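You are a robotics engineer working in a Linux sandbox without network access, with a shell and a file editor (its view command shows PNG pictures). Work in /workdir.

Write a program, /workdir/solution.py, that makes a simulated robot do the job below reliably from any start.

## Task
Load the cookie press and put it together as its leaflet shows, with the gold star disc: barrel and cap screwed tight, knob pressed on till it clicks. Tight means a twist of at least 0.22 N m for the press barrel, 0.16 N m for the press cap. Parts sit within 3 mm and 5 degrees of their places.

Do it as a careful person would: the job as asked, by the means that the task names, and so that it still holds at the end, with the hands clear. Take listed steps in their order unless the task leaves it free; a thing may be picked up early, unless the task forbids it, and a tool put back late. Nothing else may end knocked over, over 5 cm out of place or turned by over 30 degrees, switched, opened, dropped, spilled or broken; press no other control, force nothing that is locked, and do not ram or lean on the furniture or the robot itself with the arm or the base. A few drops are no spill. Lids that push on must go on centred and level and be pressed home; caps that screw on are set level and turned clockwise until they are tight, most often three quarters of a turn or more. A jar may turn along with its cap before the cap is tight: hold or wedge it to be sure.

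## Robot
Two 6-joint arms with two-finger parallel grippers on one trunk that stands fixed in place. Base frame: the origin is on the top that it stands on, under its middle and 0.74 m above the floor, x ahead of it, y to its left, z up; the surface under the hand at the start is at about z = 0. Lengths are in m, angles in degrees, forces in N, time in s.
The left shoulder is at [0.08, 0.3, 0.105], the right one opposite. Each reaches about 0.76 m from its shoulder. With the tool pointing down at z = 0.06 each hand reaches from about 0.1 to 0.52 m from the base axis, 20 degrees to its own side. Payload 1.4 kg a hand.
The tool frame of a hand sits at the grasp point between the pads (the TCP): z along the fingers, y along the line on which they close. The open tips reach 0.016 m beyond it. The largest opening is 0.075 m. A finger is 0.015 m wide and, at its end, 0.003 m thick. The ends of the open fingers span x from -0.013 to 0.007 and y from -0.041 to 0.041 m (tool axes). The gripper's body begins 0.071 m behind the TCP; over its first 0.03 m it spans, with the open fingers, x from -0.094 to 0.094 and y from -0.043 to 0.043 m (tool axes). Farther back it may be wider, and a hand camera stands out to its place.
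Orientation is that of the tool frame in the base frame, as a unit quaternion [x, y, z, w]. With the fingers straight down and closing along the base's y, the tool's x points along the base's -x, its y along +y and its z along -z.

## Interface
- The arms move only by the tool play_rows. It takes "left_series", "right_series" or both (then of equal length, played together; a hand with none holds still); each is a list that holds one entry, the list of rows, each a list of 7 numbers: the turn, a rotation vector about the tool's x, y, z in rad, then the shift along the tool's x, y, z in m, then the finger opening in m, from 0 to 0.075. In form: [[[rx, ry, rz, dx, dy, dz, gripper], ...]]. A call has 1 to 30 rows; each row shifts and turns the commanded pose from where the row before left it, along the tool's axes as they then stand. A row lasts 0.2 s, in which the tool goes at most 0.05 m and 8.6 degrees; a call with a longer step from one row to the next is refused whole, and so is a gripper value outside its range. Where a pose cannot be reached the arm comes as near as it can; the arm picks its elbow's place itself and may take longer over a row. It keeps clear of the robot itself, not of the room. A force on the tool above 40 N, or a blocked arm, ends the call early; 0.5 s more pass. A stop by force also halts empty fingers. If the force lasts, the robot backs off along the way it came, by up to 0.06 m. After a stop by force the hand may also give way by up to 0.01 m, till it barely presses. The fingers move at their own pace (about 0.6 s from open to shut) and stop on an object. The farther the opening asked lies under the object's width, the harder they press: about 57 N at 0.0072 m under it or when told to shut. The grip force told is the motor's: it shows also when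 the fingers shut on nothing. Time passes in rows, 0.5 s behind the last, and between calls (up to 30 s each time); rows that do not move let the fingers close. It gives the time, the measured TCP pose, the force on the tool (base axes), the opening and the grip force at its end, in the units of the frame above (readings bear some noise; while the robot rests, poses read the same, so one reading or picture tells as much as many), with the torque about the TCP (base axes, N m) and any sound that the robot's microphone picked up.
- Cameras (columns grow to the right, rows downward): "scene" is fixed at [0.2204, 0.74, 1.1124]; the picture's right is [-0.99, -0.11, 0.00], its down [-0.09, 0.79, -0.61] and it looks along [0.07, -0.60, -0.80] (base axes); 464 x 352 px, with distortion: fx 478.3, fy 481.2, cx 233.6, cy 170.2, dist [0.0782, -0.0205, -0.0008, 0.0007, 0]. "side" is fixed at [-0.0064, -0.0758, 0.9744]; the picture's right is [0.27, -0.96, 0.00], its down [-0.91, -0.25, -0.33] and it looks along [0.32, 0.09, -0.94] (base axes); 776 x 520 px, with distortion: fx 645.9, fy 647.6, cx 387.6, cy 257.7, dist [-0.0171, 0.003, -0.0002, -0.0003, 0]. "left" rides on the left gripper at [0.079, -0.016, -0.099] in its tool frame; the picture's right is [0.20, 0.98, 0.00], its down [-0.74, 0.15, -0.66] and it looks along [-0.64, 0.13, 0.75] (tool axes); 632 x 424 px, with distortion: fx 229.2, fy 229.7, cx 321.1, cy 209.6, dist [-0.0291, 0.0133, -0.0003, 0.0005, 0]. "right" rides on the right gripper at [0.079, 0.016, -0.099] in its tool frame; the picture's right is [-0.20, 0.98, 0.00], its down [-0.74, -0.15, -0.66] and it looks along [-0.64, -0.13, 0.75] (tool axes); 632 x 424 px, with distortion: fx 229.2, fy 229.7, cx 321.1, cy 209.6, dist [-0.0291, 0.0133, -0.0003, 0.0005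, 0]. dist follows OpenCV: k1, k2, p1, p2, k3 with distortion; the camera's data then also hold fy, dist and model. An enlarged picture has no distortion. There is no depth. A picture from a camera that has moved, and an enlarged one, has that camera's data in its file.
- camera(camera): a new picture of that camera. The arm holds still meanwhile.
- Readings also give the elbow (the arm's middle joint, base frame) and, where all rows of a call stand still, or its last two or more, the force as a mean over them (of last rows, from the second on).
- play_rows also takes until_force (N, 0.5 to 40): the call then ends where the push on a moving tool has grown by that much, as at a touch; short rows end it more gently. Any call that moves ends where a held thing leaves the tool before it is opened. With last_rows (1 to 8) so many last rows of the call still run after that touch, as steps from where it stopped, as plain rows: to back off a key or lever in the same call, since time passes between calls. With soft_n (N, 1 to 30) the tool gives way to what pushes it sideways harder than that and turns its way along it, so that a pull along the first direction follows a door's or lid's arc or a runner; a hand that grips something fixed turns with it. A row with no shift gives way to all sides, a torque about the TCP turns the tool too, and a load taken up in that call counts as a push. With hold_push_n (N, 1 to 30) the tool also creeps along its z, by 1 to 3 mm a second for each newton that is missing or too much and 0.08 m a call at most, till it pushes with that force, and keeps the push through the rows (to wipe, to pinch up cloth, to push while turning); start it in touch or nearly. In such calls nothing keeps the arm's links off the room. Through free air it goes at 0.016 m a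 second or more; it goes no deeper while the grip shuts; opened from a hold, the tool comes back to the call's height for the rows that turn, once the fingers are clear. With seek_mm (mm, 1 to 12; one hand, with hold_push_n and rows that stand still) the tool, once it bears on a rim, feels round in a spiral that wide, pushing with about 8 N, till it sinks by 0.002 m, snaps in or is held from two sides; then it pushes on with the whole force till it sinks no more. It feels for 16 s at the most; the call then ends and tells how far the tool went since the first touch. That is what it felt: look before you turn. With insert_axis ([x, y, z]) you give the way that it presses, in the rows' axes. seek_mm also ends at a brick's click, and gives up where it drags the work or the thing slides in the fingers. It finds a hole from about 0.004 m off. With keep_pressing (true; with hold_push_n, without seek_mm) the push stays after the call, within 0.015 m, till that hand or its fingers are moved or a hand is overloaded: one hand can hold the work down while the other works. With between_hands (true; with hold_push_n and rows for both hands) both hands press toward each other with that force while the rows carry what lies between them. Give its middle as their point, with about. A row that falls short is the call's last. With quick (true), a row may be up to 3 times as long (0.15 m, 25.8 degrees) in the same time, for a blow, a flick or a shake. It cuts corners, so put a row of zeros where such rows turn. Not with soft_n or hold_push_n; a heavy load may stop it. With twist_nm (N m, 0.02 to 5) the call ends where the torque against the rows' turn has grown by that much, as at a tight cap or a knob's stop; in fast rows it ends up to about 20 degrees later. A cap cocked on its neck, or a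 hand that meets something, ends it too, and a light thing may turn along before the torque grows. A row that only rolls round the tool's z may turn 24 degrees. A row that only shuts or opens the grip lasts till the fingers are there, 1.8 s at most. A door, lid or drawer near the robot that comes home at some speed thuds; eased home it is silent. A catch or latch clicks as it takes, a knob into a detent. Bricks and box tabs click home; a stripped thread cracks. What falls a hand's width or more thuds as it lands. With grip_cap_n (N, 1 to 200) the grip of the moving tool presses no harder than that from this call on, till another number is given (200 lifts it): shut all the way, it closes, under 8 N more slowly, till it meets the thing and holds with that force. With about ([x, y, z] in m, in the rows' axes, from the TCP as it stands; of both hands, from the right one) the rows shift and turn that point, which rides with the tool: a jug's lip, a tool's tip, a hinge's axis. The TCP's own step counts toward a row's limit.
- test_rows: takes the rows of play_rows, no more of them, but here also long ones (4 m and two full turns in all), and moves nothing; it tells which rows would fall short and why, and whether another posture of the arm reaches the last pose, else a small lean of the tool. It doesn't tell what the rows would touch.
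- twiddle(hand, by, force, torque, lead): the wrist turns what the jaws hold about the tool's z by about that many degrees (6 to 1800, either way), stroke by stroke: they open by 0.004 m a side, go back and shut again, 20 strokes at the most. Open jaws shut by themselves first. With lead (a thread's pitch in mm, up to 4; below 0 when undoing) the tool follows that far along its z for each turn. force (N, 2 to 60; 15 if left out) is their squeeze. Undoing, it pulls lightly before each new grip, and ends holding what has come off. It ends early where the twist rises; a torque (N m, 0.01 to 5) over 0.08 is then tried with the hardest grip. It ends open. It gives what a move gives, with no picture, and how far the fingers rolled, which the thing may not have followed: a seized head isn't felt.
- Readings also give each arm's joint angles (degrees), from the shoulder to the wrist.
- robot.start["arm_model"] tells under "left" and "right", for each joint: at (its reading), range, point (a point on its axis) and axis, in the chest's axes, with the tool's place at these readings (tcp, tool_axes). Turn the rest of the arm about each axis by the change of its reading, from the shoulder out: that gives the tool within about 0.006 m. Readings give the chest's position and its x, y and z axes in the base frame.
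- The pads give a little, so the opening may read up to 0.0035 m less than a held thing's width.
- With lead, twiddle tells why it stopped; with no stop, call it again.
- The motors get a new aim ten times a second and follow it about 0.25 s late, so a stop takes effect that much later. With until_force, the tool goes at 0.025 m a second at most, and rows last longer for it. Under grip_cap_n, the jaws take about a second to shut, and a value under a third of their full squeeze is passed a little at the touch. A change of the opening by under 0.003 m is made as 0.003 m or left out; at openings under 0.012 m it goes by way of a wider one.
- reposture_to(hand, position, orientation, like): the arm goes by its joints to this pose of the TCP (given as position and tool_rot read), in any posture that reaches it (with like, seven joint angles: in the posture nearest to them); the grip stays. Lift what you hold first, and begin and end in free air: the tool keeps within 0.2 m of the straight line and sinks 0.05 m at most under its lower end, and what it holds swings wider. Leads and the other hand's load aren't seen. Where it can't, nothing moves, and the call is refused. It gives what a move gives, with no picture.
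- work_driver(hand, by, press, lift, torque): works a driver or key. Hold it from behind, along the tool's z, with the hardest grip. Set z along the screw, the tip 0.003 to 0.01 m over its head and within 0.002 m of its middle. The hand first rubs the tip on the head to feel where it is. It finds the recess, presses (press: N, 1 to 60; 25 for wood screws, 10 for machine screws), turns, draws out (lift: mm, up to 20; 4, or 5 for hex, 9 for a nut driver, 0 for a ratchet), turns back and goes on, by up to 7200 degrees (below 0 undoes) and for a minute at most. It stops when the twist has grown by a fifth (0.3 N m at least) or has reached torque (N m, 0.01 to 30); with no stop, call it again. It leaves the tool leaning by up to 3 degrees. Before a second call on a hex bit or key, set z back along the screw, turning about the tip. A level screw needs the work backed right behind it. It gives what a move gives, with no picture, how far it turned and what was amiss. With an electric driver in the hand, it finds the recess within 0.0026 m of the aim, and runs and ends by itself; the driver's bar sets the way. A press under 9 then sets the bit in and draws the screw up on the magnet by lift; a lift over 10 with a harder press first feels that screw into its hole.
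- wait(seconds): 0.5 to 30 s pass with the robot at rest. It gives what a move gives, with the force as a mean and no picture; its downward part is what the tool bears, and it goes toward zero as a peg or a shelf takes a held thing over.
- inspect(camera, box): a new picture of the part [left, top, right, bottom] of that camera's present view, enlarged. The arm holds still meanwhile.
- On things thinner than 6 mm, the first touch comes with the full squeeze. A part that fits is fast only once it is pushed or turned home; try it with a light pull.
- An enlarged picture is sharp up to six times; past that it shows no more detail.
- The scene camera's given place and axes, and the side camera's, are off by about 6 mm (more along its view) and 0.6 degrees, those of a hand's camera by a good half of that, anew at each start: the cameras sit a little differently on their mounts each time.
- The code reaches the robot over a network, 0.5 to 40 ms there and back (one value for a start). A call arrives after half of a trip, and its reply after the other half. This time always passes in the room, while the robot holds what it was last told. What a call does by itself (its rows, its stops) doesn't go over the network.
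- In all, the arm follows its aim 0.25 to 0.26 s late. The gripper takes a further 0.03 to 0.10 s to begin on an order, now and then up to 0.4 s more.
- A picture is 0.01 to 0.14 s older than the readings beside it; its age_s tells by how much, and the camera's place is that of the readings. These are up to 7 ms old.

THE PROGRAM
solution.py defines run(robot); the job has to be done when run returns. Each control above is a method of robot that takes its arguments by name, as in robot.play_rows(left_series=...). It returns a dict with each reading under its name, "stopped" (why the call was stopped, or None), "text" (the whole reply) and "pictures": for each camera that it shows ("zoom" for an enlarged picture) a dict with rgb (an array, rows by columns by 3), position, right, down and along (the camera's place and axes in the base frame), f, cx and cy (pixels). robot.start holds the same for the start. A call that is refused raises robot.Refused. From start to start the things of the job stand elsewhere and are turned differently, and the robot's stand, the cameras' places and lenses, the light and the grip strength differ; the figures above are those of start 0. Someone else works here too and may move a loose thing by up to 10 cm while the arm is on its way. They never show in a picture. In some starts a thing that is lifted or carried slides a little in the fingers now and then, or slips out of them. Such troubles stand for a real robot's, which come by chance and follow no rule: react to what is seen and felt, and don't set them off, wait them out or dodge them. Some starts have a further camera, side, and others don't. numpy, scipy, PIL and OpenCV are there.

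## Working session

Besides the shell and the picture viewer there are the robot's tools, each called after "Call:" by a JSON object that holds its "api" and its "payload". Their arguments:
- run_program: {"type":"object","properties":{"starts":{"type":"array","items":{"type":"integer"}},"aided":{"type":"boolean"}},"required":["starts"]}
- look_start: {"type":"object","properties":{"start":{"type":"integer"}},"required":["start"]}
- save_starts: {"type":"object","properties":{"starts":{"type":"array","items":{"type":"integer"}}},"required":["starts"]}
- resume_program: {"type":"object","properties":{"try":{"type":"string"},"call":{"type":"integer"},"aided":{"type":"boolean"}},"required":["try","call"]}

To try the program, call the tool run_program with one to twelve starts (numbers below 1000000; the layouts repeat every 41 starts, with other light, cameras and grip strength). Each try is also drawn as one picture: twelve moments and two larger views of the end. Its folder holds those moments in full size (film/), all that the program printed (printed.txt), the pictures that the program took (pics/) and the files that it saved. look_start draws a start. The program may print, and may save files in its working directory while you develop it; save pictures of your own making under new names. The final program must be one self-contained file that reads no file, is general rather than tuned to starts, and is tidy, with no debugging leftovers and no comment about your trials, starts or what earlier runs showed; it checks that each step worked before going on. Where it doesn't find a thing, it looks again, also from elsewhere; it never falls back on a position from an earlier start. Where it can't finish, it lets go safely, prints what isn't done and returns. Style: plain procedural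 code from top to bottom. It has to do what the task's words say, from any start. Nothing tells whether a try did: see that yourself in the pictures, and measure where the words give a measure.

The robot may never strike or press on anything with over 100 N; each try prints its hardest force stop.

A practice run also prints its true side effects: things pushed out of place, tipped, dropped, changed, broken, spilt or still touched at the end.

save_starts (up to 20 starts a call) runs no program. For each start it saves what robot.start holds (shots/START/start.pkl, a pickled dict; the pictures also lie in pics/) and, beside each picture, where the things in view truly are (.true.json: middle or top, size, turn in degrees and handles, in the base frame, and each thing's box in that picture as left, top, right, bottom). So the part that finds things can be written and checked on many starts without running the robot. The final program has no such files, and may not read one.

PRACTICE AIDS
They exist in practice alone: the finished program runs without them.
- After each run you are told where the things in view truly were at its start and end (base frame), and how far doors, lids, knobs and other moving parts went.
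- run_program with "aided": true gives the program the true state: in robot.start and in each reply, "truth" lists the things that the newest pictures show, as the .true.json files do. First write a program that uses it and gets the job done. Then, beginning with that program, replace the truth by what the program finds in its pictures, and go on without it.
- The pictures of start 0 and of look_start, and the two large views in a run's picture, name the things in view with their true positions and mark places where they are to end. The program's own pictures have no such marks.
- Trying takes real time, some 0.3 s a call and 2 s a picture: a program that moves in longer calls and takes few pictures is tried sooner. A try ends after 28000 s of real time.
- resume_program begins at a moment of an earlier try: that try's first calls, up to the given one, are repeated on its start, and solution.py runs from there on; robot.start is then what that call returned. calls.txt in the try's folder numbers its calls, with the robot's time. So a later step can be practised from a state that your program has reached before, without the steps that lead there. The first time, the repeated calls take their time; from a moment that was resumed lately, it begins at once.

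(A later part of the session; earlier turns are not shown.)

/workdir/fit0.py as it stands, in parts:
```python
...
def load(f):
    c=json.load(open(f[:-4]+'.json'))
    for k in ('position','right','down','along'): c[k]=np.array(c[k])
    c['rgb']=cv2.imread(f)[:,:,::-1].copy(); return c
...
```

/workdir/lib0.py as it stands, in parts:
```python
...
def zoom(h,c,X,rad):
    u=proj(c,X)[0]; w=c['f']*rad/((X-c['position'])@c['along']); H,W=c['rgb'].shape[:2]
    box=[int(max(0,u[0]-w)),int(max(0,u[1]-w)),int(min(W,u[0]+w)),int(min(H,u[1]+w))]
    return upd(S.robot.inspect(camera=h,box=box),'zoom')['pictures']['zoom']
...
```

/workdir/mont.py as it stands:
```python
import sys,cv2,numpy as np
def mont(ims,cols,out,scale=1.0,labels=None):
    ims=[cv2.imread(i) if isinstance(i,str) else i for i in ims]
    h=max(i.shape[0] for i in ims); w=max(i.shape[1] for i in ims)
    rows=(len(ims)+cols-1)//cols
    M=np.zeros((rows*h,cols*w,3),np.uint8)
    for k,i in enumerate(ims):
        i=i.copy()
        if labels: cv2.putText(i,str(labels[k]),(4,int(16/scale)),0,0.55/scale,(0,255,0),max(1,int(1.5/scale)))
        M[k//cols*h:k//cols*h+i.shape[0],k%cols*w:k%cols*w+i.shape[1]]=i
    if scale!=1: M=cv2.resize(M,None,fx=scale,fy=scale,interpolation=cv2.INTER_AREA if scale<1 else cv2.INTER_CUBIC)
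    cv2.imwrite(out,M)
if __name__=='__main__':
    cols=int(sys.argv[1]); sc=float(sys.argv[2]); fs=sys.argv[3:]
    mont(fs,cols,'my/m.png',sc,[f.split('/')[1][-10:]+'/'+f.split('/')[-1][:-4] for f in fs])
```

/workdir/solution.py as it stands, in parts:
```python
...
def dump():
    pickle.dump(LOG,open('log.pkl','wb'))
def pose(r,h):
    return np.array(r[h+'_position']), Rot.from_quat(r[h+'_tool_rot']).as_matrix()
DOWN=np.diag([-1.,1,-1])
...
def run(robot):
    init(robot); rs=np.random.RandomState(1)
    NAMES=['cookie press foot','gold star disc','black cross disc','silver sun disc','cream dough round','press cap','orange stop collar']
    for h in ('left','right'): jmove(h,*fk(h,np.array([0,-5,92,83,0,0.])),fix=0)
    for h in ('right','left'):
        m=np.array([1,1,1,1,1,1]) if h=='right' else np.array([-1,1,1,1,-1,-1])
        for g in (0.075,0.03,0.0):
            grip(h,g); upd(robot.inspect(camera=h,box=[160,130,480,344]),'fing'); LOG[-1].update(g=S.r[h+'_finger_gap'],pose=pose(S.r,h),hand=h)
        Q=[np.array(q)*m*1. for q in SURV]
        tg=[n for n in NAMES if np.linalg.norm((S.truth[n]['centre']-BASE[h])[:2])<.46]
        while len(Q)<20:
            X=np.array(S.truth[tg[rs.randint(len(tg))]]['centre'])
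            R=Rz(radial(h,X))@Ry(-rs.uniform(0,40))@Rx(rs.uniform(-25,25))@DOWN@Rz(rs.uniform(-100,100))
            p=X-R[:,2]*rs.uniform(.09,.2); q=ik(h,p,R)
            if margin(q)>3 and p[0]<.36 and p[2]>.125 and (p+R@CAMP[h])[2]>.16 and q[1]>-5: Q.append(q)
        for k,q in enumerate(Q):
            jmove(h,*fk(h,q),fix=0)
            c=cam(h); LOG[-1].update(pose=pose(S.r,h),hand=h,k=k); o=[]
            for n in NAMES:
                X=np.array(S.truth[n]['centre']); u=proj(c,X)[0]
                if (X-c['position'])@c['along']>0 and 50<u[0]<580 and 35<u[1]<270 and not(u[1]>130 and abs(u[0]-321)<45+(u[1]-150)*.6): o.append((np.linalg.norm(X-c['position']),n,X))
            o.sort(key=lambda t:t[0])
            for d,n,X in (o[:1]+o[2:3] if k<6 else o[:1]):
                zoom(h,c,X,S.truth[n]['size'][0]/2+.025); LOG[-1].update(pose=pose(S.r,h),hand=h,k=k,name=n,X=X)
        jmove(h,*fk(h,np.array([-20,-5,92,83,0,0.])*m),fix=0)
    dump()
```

View /workdir/start0/pics/000_side.png

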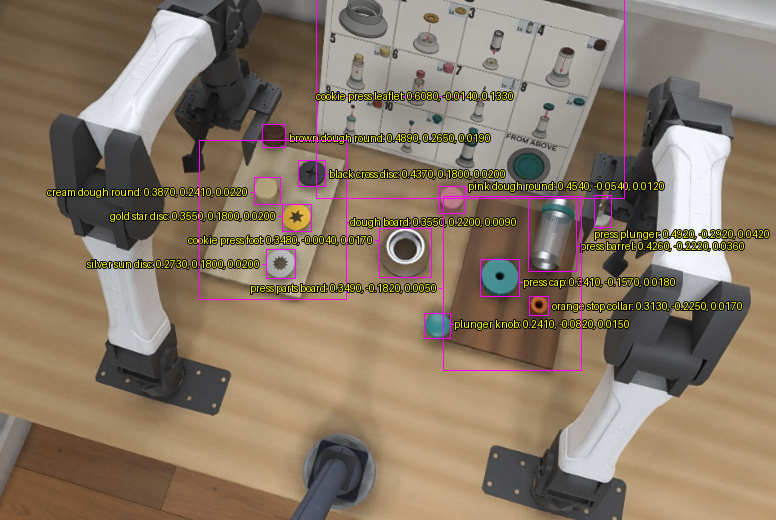

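View /workdir/start0/pics/000_scene.png

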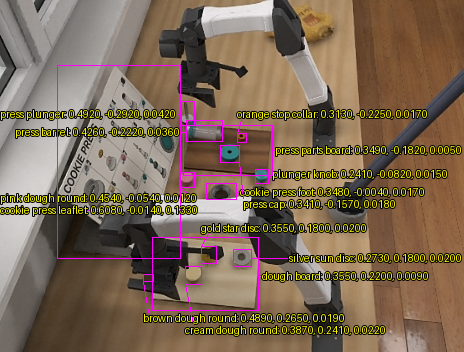

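```bash
cd /workdir && cat > tab2.py <<'E'
import pickle,numpy as np
T=pickle.load(open('truth.pkl','rb'))
N=['cookie press foot','gold star disc','press barrel','brown dough round','cream dough round','pink dough round','press plunger','press cap','orange stop collar','plunger knob','cookie press leaflet']
print('   '+' '.join(n.split()[-1 if 'dough' not in n else 0][:7].ljust(15) for n in N))
for s in sorted(T):
    o=[]
    for n in N:
        t=T[s].get(n)
        o.append(('%d,%d'%tuple(np.array(t['centre'][:2])*1000)+(',t%d'%t['tilt'] if t['tilt']>2 and 'leaf' not in n else '')+(',y%d'%t['yaw'] if 'barrel' in n else '')).ljust(15) if t else '-'.ljust(15))
    print('%2d'%s,' '.join(o))
E
python3 tab2.py; cat runs/009_start1/calls.txt | head -12
```

```text
   foot            disc            barrel          brown           cream           pink            plunger         cap             collar          knob            leaflet        
 0 348,-4          355,180         426,-222,t92,y176 489,265,t28     387,241         454,-54         492,-292        341,-157        313,-225        241,-82         608,-14        
 1 310,-78         355,80          221,-490,t92,y37 413,8           310,160         318,231         502,-268,t22    331,-245        395,-274        439,-374        621,-90        
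 2 338,23          355,180         451,-303,t92,y6 278,331         335,269         466,102         325,-327        384,-142        350,-230        180,-115        610,12         
 3 387,31          367,173         459,-190,t90,y120 459,278         361,252         196,135         273,7           350,-145        316,-230        169,-150,t180   627,20         
 4 372,39          356,177         282,-243,t92,y-172 236,349         337,238         268,52          273,-107        367,-149        373,-220        447,-293        618,-8         
 5 315,-41         303,124         418,-356,t85,y-95 400,21          301,204         438,274         404,-117,t17    300,-195        300,-280        144,-201,t94    562,-53        
 6 393,-17         355,130         159,-56,t92,y-50 271,-45         326,203         275,306         492,47          350,-195        350,-280        299,-300        628,-20        
 7 246,-68         261,75          420,-360,t92,y-128 149,192         247,149         345,152         135,-170,t19    250,-245        250,-330        -               521,-64        
 8 259,-31         305,130         379,-244,t92,y65 381,198         305,210         389,296         411,-96         255,-198        300,-280        424,-336        558,-59        
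 9 283,-7          324,130         169,-229,t100,y124 177,152         324,210         342,298         226,-106        332,-204        300,-280        349,-339        577,-27        
10 327,-54         357,79          169,-303,t92,y-156 482,192         378,155         313,221,t20     476,-395        350,-245        358,-314        270,-165        613,-118       
11 278,-62         305,130         284,-349,t85,y-53 462,271         305,210         139,192         208,-312        267,-218        354,-262        139,-220        578,-54        
12 349,-110        355,80          495,-289,t82,y50 517,172         344,147         434,-4          176,-207        350,-245        403,-330        432,-228        627,-80        
13 375,26          344,172         407,-51,t92,y112 322,111,t21     360,237         458,320,t25     346,-324        334,-147        324,-229        170,-185        617,-11        
14 255,-96         305,80          522,-477,t92,y127 342,2           305,160         252,21,t21      424,-9          329,-248        319,-319        393,-140        577,-80        
15 325,39          355,180         470,-172,t92,y-94 233,113         310,246         287,326         351,-72         350,-145        350,-230        272,-62,t94     627,20         
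16 221,-41         255,80          403,-204,t92,y4 339,177         255,160         294,-147        404,-293,t21    250,-245        250,-330        134,-357        527,-80        
17 324,-58         351,77          370,-395,t84,y-86 300,232         352,157         429,241         415,-166        321,-250        307,-326        332,-167        599,-51        
18 356,22          336,170         241,51,t92,y-84 213,118,t21     340,250         352,-74         458,-247        348,-146        318,-222        413,-115        621,33         
19 258,-111        323,30          425,-209,t85,y61 240,146         318,109         408,181         361,-436        342,-300        300,-380        174,-223,t62    577,-130       
20 310,-94         359,77          427,-183,t82,y75 170,145         363,157         391,256         482,-384        337,-247        328,-314        233,-232        610,-56        
21 337,57          355,180         337,-35,t92,y55 282,315,t27     355,260         468,274         211,-73,t19     319,-155        341,-227        311,-299        616,-23        
22 315,-59         367,79          274,-317,t90,y86 455,222,t18     389,166         261,229         493,-356        379,-252        340,-317        287,-230        624,-78        
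23 265,-173        255,-20         164,-453,t90,y3 120,93,t26      209,63          391,97,t25      381,-502        250,-345        260,-415        159,-347        -              
24 382,4           355,130         463,-205,t94,y101 310,-118        355,210         464,280         468,-298        350,-195        350,-280        387,-95         627,-30        
25 394,-61         355,80          417,-344,t93,y-89 235,220,t20     355,160         492,212,t21     511,-378        312,-231        309,-313        279,-47         621,-90        
26 322,-5          355,180         415,-230,t92,y-45 327,103         387,241         429,314,t28     180,-82         350,-145        350,-230        252,-231        620,65         
27 342,-50         292,121         215,-97,t96,y96 233,262,t19     331,205         304,288         454,-296        349,-194        300,-280        207,-339        559,-6         
28 377,-156        355,30          307,-472,t92,y178 335,193         314,103         282,-66         258,-366        350,-295        319,-380        489,-452        624,-116       
29 324,-60         341,70          183,-169,t92,y56 206,148,t23     344,150         279,225         461,-389,t22    350,-245        350,-330        285,-167        607,-105       
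30 283,13          305,180         131,-78,t92,y-17 463,301         305,260         222,263         221,-128        311,-166        300,-230        334,-290        556,0          
1 1.4 s play_rows
2 2.7 s play_rows
3 3.4 s play_rows
4 3.4 s inspect
5 4.5 s play_rows
6 4.5 s inspect
7 5.4 s play_rows
8 5.5 s inspect
9 7.6 s play_rows
10 7.6 s camera
11 7.6 s inspect
12 7.6 s inspect
```

```bash
mkdir -p /workdir/src && cd /workdir && cat > src/a_arm.py <<'E'
"""Load the cookie press and put it together.

Lengths are in mm and angles in degrees; a pose is a 4x4 matrix. A part's pose has its origin in
the middle of the face that ends up lowest, and its z along the part's axis.
"""
import cv2
import numpy as np
from numpy.linalg import inv, norm
from scipy.optimize import least_squares
from scipy.sparse.csgraph import dijkstra
from scipy.spatial.transform import Rotation

X, Y, Z = np.eye(3)
HANDS = ("right", "left")
SIDE = {"right": -1, "left": 1}

job = {}      # the robot, its last reply, the leaflet, and what has been seen and fitted so far
arms = {}     # for each hand: joints, finger gap, arm error, camera mount and what it holds
places = {}   # the last known pose of each loose part


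class Trouble(Exception):
    """A step did not work out."""


# ---------------------------------------------------------------- geometry

def unit(v):
    return v / (norm(v, axis=-1, keepdims=True) + 1e-12)


def sin(degrees):
    return np.sin(np.radians(degrees))


def cos(degrees):
    return np.cos(np.radians(degrees))


def atan(y, x):
    return np.degrees(np.arctan2(y, x))


def angle_between(a, b):
    return atan(norm(np.cross(a, b), axis=-1), np.sum(a * b, axis=-1))


def shift(offset):
    offset = np.asarray(offset, float)
    pose = np.tile(np.eye(4), offset.shape[:-1] + (1, 1))
    pose[..., :3, 3] = offset
    return pose


def spin(axis, degrees=1.0):
    """The turn about an axis; without an angle, the axis is a rotation vector."""
    vector = np.asarray(axis, float) * np.radians(degrees)[..., None]
    pose = shift(0 * vector)
    turns = Rotation.from_rotvec(vector.reshape(-1, 3)).as_matrix()
    pose[..., :3, :3] = turns.reshape(vector.shape + (3,))
    return pose


def turn_of(pose):
    return Rotation.from_matrix(pose[..., :3, :3]).as_rotvec(degrees=True)


def swing(a, b):
    """The shortest turn that takes direction a to direction b."""
    return spin(unit(np.cross(a, b) + 1e-9 * X), angle_between(a, b))


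def apply(pose, points):
    return points @ np.swapaxes(pose[..., :3, :3], -1, -2) + pose[..., None, :3, 3]


def origin(pose, height=0.0):
    return pose[..., :3, 3] + height * pose[..., :3, 2]


def axis_of(pose):
    return pose[..., :3, 2]


# ---------------------------------------------------------------- the arms

UPPER_ARM, FOREARM, FOREARM_BEND, WRIST_LINK = 264.0, 252.3, 13.76, 74.0
TOOL = np.array([44.0, 0.0, 166.3])
LOWEST = np.array([-148.0, -88.0, 2.0, -88.0, -88.0, -118.0])
HIGHEST = np.array([148.0, 118.0, 175.0, 88.0, 88.0, 118.0])
# An arm's error: six joint offsets, the lean of its base about x and y, and a shift.
USUAL_ERROR = np.array([0.0, 0.4, 0.4, 0.0, 0.0, 0.0, 0.0, -1.1, 0.0, 0.0, 0.0])
ERROR_SPREAD = np.array([0.5, 0.4, 0.5, 3.0, 1.5, 1.5, 0.2, 0.3, 3.0, 3.0, 3.0])
MOUNT = {"left": shift([79.0, -16.0, -99.0]) @ spin([-34.37, -27.95, 74.70]),
         "right": shift([79.0, 16.0, -99.0]) @ spin([-29.50, -36.26, 96.80])}


def base_of(hand):
    return np.array([60.0, 300.0 * SIDE[hand], 105.0])


def links(hand, joints):
    """The poses of upper arm, forearm, wrist link and tool, as the joints read."""
    q = np.moveaxis(np.asarray(joints, float), -1, 0)
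    upper = shift(base_of(hand)) @ spin(Z, q[0]) @ shift(20 * X) @ spin(Y, q[1])
    fore = upper @ shift(UPPER_ARM * Z) @ spin(Y, q[2] - FOREARM_BEND)
    wrist = fore @ shift(FOREARM * Z) @ spin(Y, q[3] + FOREARM_BEND)
    tool = wrist @ shift(WRIST_LINK * Z) @ spin(X, q[4]) @ spin(Z, q[5]) @ shift(TOOL)
    return upper, fore, wrist, tool


def solve_joints(hand, tool):
    """The joints at which the tool reads this pose; NaN out of reach."""
    centre = origin(tool @ shift(-TOOL)) - base_of(hand)
    yaw = atan(centre[..., 1], centre[..., 0])
    along = axis_of(spin(Z, -yaw) @ tool)
    pitch = atan(along[..., 0], along[..., 2]) % 360
    side = -atan(along[..., 1], np.hypot(along[..., 0], along[..., 2]))
    rest = spin(X, -side) @ spin(Y, -pitch) @ spin(Z, -yaw) @ tool
    out = norm(centre[..., :2], axis=-1) - 20 - WRIST_LINK * sin(pitch)
    up = centre[..., 2] - WRIST_LINK * cos(pitch)
    fold = (out ** 2 + up ** 2 - UPPER_ARM ** 2 - FOREARM ** 2) / (2 * UPPER_ARM * FOREARM)
    bend = np.degrees(np.arccos(np.where(abs(fold) < 1, fold, np.nan)))
    shoulder = atan(out, up) - atan(FOREARM * sin(bend), UPPER_ARM + FOREARM * fold)
    elbow = bend + FOREARM_BEND
    roll = atan(rest[..., 1, 0], rest[..., 0, 0])
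    return np.stack([yaw, shoulder, elbow, pitch - shoulder - elbow, side, roll], axis=-1)


def joint_room(joints):
    """How far the nearest joint is from its limit."""
    return np.nan_to_num(np.minimum(joints - LOWEST, HIGHEST - joints), nan=-99).min(axis=-1)


def joint_error(joints, error):
    """The joints' offsets, and the sag of the wrist under the gripper's weight."""
    sag = np.zeros(np.shape(joints))
    sag[..., 3] = 0.95 * sin(joints[..., 1:4].sum(axis=-1))
    sag[..., 4] = -0.84 * sin(joints[..., 4])
    return error[:6] + sag


def base_error(hand, error):
    """The arm is zeroed in its rest pose, so there only the error's shift remains."""
    rest = shift([400.0, 300.0 * SIDE[hand], 120.0]) @ spin(Y, 180)
    joints = solve_joints(hand, rest)
    lean = spin([error[6], error[7], 0.0])
    reached = lean @ links(hand, joints + joint_error(joints, error))[3]
    return shift(origin(rest) - origin(reached) + error[8:]) @ lean


def true_links(hand, joints, error=None):
    error = arms[hand]["error"] if error is None else error
    base = base_error(hand, error)
    return [base @ link for link in links(hand, joints + joint_error(joints, error))]


def tool_pose(hand):
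    """Where the tool truly is."""
    return true_links(hand, arms[hand]["joints"])[3]


def joints_for(hand, tool):
    """The joint readings at which the tool truly has this pose."""
    error = arms[hand]["error"]
    joints = solve_joints(hand, inv(base_error(hand, error)) @ tool)
    return joints - joint_error(joints - error[:6], error)


def take_readings(reply):
    job["reply"] = reply
    for hand in HANDS:
        tool = shift(1000 * np.array(reply[hand + "_position"]))
        tool[:3, :3] = Rotation.from_quat(reply[hand + "_tool_rot"]).as_matrix()
        arms[hand]["joints"] = solve_joints(hand, tool)
        arms[hand]["gap"] = 1000 * reply[hand + "_finger_gap"]
    return reply


def rows_through(hand, path, step):
    """Rows that lead from the present joints through these, evenly in joint space."""
    rows = []
    for start, end in zip([arms[hand]["joints"], *path], path):
        count = 1
        while True:
            poses = links(hand, np.linspace(start, end, count + 1))[3]
            moves = inv(poses[:-1]) @ poses[1:]
            excess = max(norm(origin(moves), axis=1).max() / step,
                         norm(turn_of(moves), axis=1).max() / 8)
            if excess <= 1:
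                break
            count = max(count + 1, int(count * excess))
        opening = np.full(count, arms[hand]["opening"] / 1000)
        rows += np.c_[np.radians(turn_of(moves)), origin(moves) / 1000, opening].tolist()
    return rows


def play(hand, rows, **options):
    for first in range(0, len(rows), 30):
        series = {hand + "_series": [rows[first:first + 30]]}
        reply = take_readings(job["robot"].play_rows(**series, **options))
        if reply["stopped"]:
            break
    return reply


def still_rows(hand, count):
    return [[0.0] * 6 + [arms[hand]["opening"] / 1000]] * count


def set_fingers(hand, opening, force=200):
    arms[hand]["opening"] = float(np.clip(opening, 0, 75))
    play(hand, still_rows(hand, 1), grip_cap_n=force)
    return play(hand, still_rows(hand, 2))
E
cat > src/x_collect.py <<'E'

import pickle
SURVEY=[(52,5,88,83,0,35),(25,0,90,82,0,-10),(-8,-2,88,83,0,0),(0,-7,103,84,0,100),(0,-7,103,84,0,-100)]
def run(robot):
    job['robot']=robot; L=[]
    for h in HANDS: arms[h]=dict(opening=75,error=USUAL_ERROR.copy())
    take_readings(robot.start)
    def shot(h,box,tag):
        z=robot.inspect(camera=h,box=box)['pictures']['zoom']
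        L.append(dict(hand=h,box=box,tag=tag,q=arms[h]['joints'],gap=arms[h]['gap'],f=z['f'],cx=z['cx'],cy=z['cy'],shape=z['rgb'].shape))
    def go(h,q):
        m=np.array([1,1,1,1,1,1]) if h=='right' else np.array([-1,1,1,1,-1,-1])
        r=play(h,rows_through(h,[np.array(q)*m*1.],35)+still_rows(h,1))
        if r['stopped']: print(r['stopped'])
    for h in HANDS: go(h,(-20,-5,92,83,0,0))
    for h in HANDS:
        for g in (75,30,0):
            set_fingers(h,g); shot(h,[160,130,480,344],'fing')
        for k,q in enumerate(SURVEY):
            go(h,q)
            shot(h,[0,0,632,424],('wide',k))
            for x in (0,316):
                for y in (0,212): shot(h,[x,y,x+316,y+212],('tile',k))
        go(h,(-20,-5,92,83,0,0))
    pickle.dump(L,open('log.pkl','wb'))
E
cat src/a_arm.py src/x_collect.py > solution.py; python3 - <<'E'
exec(open('/workdir/src/a_arm.py').read())
import pickle
r=pickle.load(open('/workdir/shots/0/start.pkl','rb'))
for h in HANDS: arms[h]=dict(opening=75,error=USUAL_ERROR.copy())
take_readings(r); print(arms); print(links('right',arms['right']['joints'])[3].round(2), tool_pose('right').round(3), joints_for('right',tool_pose('right')))
print(len(rows_through('right',[np.array([-20,-5,92,83,0,0.])],35)))
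print({k:v for k,v in r['pictures']['right'].items() if k!='rgb'})
E
```

```text
{'right': {'opening': 75, 'error': array([ 0. ,  0.4,  0.4,  0. ,  0. ,  0. ,  0. , -1.1,  0. ,  0. ,  0. ]), 'joints': array([ 0.43202197, 26.58402794, 73.52399785, 81.95333775, -0.23846699,
        0.08395812]), 'gap': 75.1}, 'left': {'opening': 75, 'error': array([ 0. ,  0.4,  0.4,  0. ,  0. ,  0. ,  0. , -1.1,  0. ,  0. ,  0. ]), 'joints': array([-0.38207902, 25.72022775, 76.53402074, 79.00541718,  0.12297978,
       -0.38072709]), 'gap': 75.1}}
[[-1.000e+00 -1.000e-02 -4.000e-02  3.973e+02]
 [-1.000e-02  1.000e+00  0.000e+00 -2.967e+02]
 [ 4.000e-02  0.000e+00 -1.000e+00  1.186e+02]
 [ 0.000e+00  0.000e+00  0.000e+00  1.000e+00]] [[-1.00000e+00 -6.00000e-03 -3.00000e-02  3.97470e+02]
 [-6.00000e-03  1.00000e+00  4.00000e-03 -2.96720e+02]
 [ 3.00000e-02  4.00000e-03 -1.00000e+00  1.18596e+02]
 [ 0.00000e+00  0.00000e+00  0.00000e+00  1.00000e+00]] [ 0.43202197 26.58402794 73.52399785 81.95277153 -0.23841573  0.08395812]
6
{'position': array([ 0.3217, -0.2808,  0.2217]), 'right': array([ 0.1964,  0.9805, -0.0012]), 'down': array([ 0.7637, -0.1521,  0.6273]), 'along': array([ 0.6149, -0.1242, -0.7787]), 'f': 229.2, 'cx': 321.1, 'cy': 209.6, 'fy': 229.7, 'dist': array([-0.0291,  0.0133, -0.0003,  0.0005,  0.    ]), 'model': 'radial', 'age_s': 0.045}
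```

Call:
{"api": "run_program", "payload": {"starts": [0,5]}}

```text
start 0: the program ran to its end; ended at 55 s after 82 calls; force stops 0; side effects: none; picture: runs/010_start0/film.png
truly, at the start (base frame, m): cookie press foot middle [0.348, -0.004, 0.017], turned -41.0 degrees; gold star disc middle [0.355, 0.18, 0.02], turned -90.0 degrees; brown dough round middle [0.489, 0.265, 0.019], turned -69.0 degrees; cream dough round middle [0.387, 0.241, 0.022], turned -175.0 degrees; pink dough round middle [0.454, -0.054, 0.012], turned -29.0 degrees; press plunger middle [0.492, -0.292, 0.042], turned 124.0 degrees; orange stop collar middle [0.313, -0.225, 0.017], turned -96.0 degrees; press barrel middle [0.426, -0.222, 0.036], turned 176.0 degrees; press cap middle [0.341, -0.157, 0.018], turned 19.0 degrees; plunger knob middle [0.241, -0.082, 0.015], turned 135.0 degrees; dough board middle [0.355, 0.22, 0.009], turned -90.0 degrees; black cross disc middle [0.437, 0.18, 0.02], turned -90.0 degrees; press parts board middle [0.349, -0.182, 0.005], turned -90.0 degrees; silver sun disc middle [0.273, 0.18, 0.02], turned -90.0 degrees; cookie press leaflet middle [0.608, -0.014, 0.133], turned -92.0 degrees
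truly, at the end (base frame, m): cookie press foot middle [0.348, -0.004, 0.017], turned -41.0 degrees; gold star disc middle [0.355, 0.18, 0.02], turned -90.0 degrees; brown dough round middle [0.489, 0.265, 0.019], turned -69.0 degrees; cream dough round middle [0.387, 0.241, 0.022], turned -175.0 degrees; pink dough round middle [0.454, -0.054, 0.012], turned -29.0 degrees; press plunger middle [0.492, -0.292, 0.042], turned 124.0 degrees; orange stop collar middle [0.313, -0.225, 0.017], turned -96.0 degrees; press barrel middle [0.426, -0.222, 0.036], turned 176.0 degrees; press cap middle [0.341, -0.157, 0.018], turned 19.0 degrees; plunger knob middle [0.241, -0.082, 0.015], turned 135.0 degrees; dough board middle [0.355, 0.22, 0.009], turned -90.0 degrees; silver sun disc middle [0.273, 0.18, 0.02], turned -90.0 degrees; press parts board middle [0.349, -0.182, 0.005], turned -90.0 degrees; black cross disc middle [0.437, 0.18, 0.02], turned -90.0 degrees

start 5: the program ran to its end; ended at 55 s after 82 calls; force stops 0; side effects: none; picture: runs/010_start5/film.png
truly, at the start (base frame, m): cookie press foot middle [0.315, -0.041, 0.017], turned 93.0 degrees; gold star disc middle [0.303, 0.124, 0.02], turned -88.0 degrees; brown dough round middle [0.4, 0.021, 0.012], turned -105.0 degrees; cream dough round middle [0.301, 0.204, 0.022], turned -88.0 degrees; pink dough round middle [0.438, 0.274, 0.012], turned 131.0 degrees; press plunger middle [0.404, -0.117, 0.045], turned -58.0 degrees; orange stop collar middle [0.3, -0.28, 0.017], turned -90.0 degrees; press barrel middle [0.418, -0.356, 0.03], turned -95.0 degrees; press cap middle [0.3, -0.195, 0.018], turned -90.0 degrees; plunger knob middle [0.144, -0.201, 0.019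], turned -95.0 degrees; press parts board middle [0.305, -0.23, 0.005], turned -90.0 degrees; black cross disc middle [0.385, 0.126, 0.02], turned -88.0 degrees; dough board middle [0.302, 0.164, 0.009], turned -88.0 degrees; silver sun disc middle [0.221, 0.121, 0.02], turned -88.0 degrees; cookie press leaflet middle [0.562, -0.053, 0.133], turned -87.0 degrees
truly, at the end (base frame, m): cookie press foot middle [0.315, -0.041, 0.017], turned 93.0 degrees; gold star disc middle [0.303, 0.124, 0.02], turned -88.0 degrees; brown dough round middle [0.4, 0.021, 0.012], turned -105.0 degrees; cream dough round middle [0.301, 0.204, 0.022], turned -88.0 degrees; pink dough round middle [0.438, 0.274, 0.012], turned 131.0 degrees; press plunger middle [0.404, -0.117, 0.045], turned -58.0 degrees; orange stop collar middle [0.3, -0.28, 0.017], turned -90.0 degrees; press barrel middle [0.418, -0.356, 0.03], turned -95.0 degrees; press cap middle [0.3, -0.195, 0.018], turned -90.0 degrees; plunger knob middle [0.144, -0.201, 0.019], turned -95.0 degrees; press parts board middle [0.305, -0.23, 0.005], turned -90.0 degrees; dough board middle [0.302, 0.164, 0.009], turned -88.0 degrees; silver sun disc middle [0.221, 0.121, 0.02], turned -88.0 degrees; black cross disc middle [0.385, 0.126, 0.02], turned -88.0 degrees; cookie press leaflet middle [0.562, -0.053, 0.133], turned -87.0 degrees
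```

```bash
cd /workdir && python3 - <<'E'
import pickle,glob,cv2,numpy as np
from mont import mont
D='runs/010_start5/'
L=pickle.load(open(D+'log.pkl','rb')); F=sorted(glob.glob(D+'pics/*zoom.png')); print(len(L),len(F))
for l,f in list(zip(L,F))[2:8]: print(l['box'],l['f'],l['cx'],l['cy'],l['shape'],cv2.imread(f).mean((0,1)).round())
ims=[]
for i,l in enumerate(L):
    if l['tag'][0]=='wide':
        t=[cv2.imread(F[i+k]) for k in range(1,5)]
        ims.append(np.vstack([np.hstack([t[0],t[2]]),np.hstack([t[1],t[3]])]))
mont(ims,3,'my/m.png',.48)
E
```

```text
56 56
[160, 130, 480, 344] 445.2 318.5 156.3 (421, 632, 3) [ 83. 110. 135.]
[0, 0, 632, 424] 224.8 321.2 207.9 (421, 632, 3) [ 92. 121. 147.]
[0, 0, 316, 212] 449.5 638.1 416.2 (421, 632, 3) [ 87. 126. 161.]
[0, 212, 316, 424] 449.0 637.8 -4.8 (421, 632, 3) [ 96. 114. 132.]
[316, 0, 632, 212] 449.7 14.2 416.2 (421, 632, 3) [ 99. 140. 174.]
[316, 212, 632, 424] 449.0 14.7 -4.8 (421, 632, 3) [ 85. 103. 122.]
```

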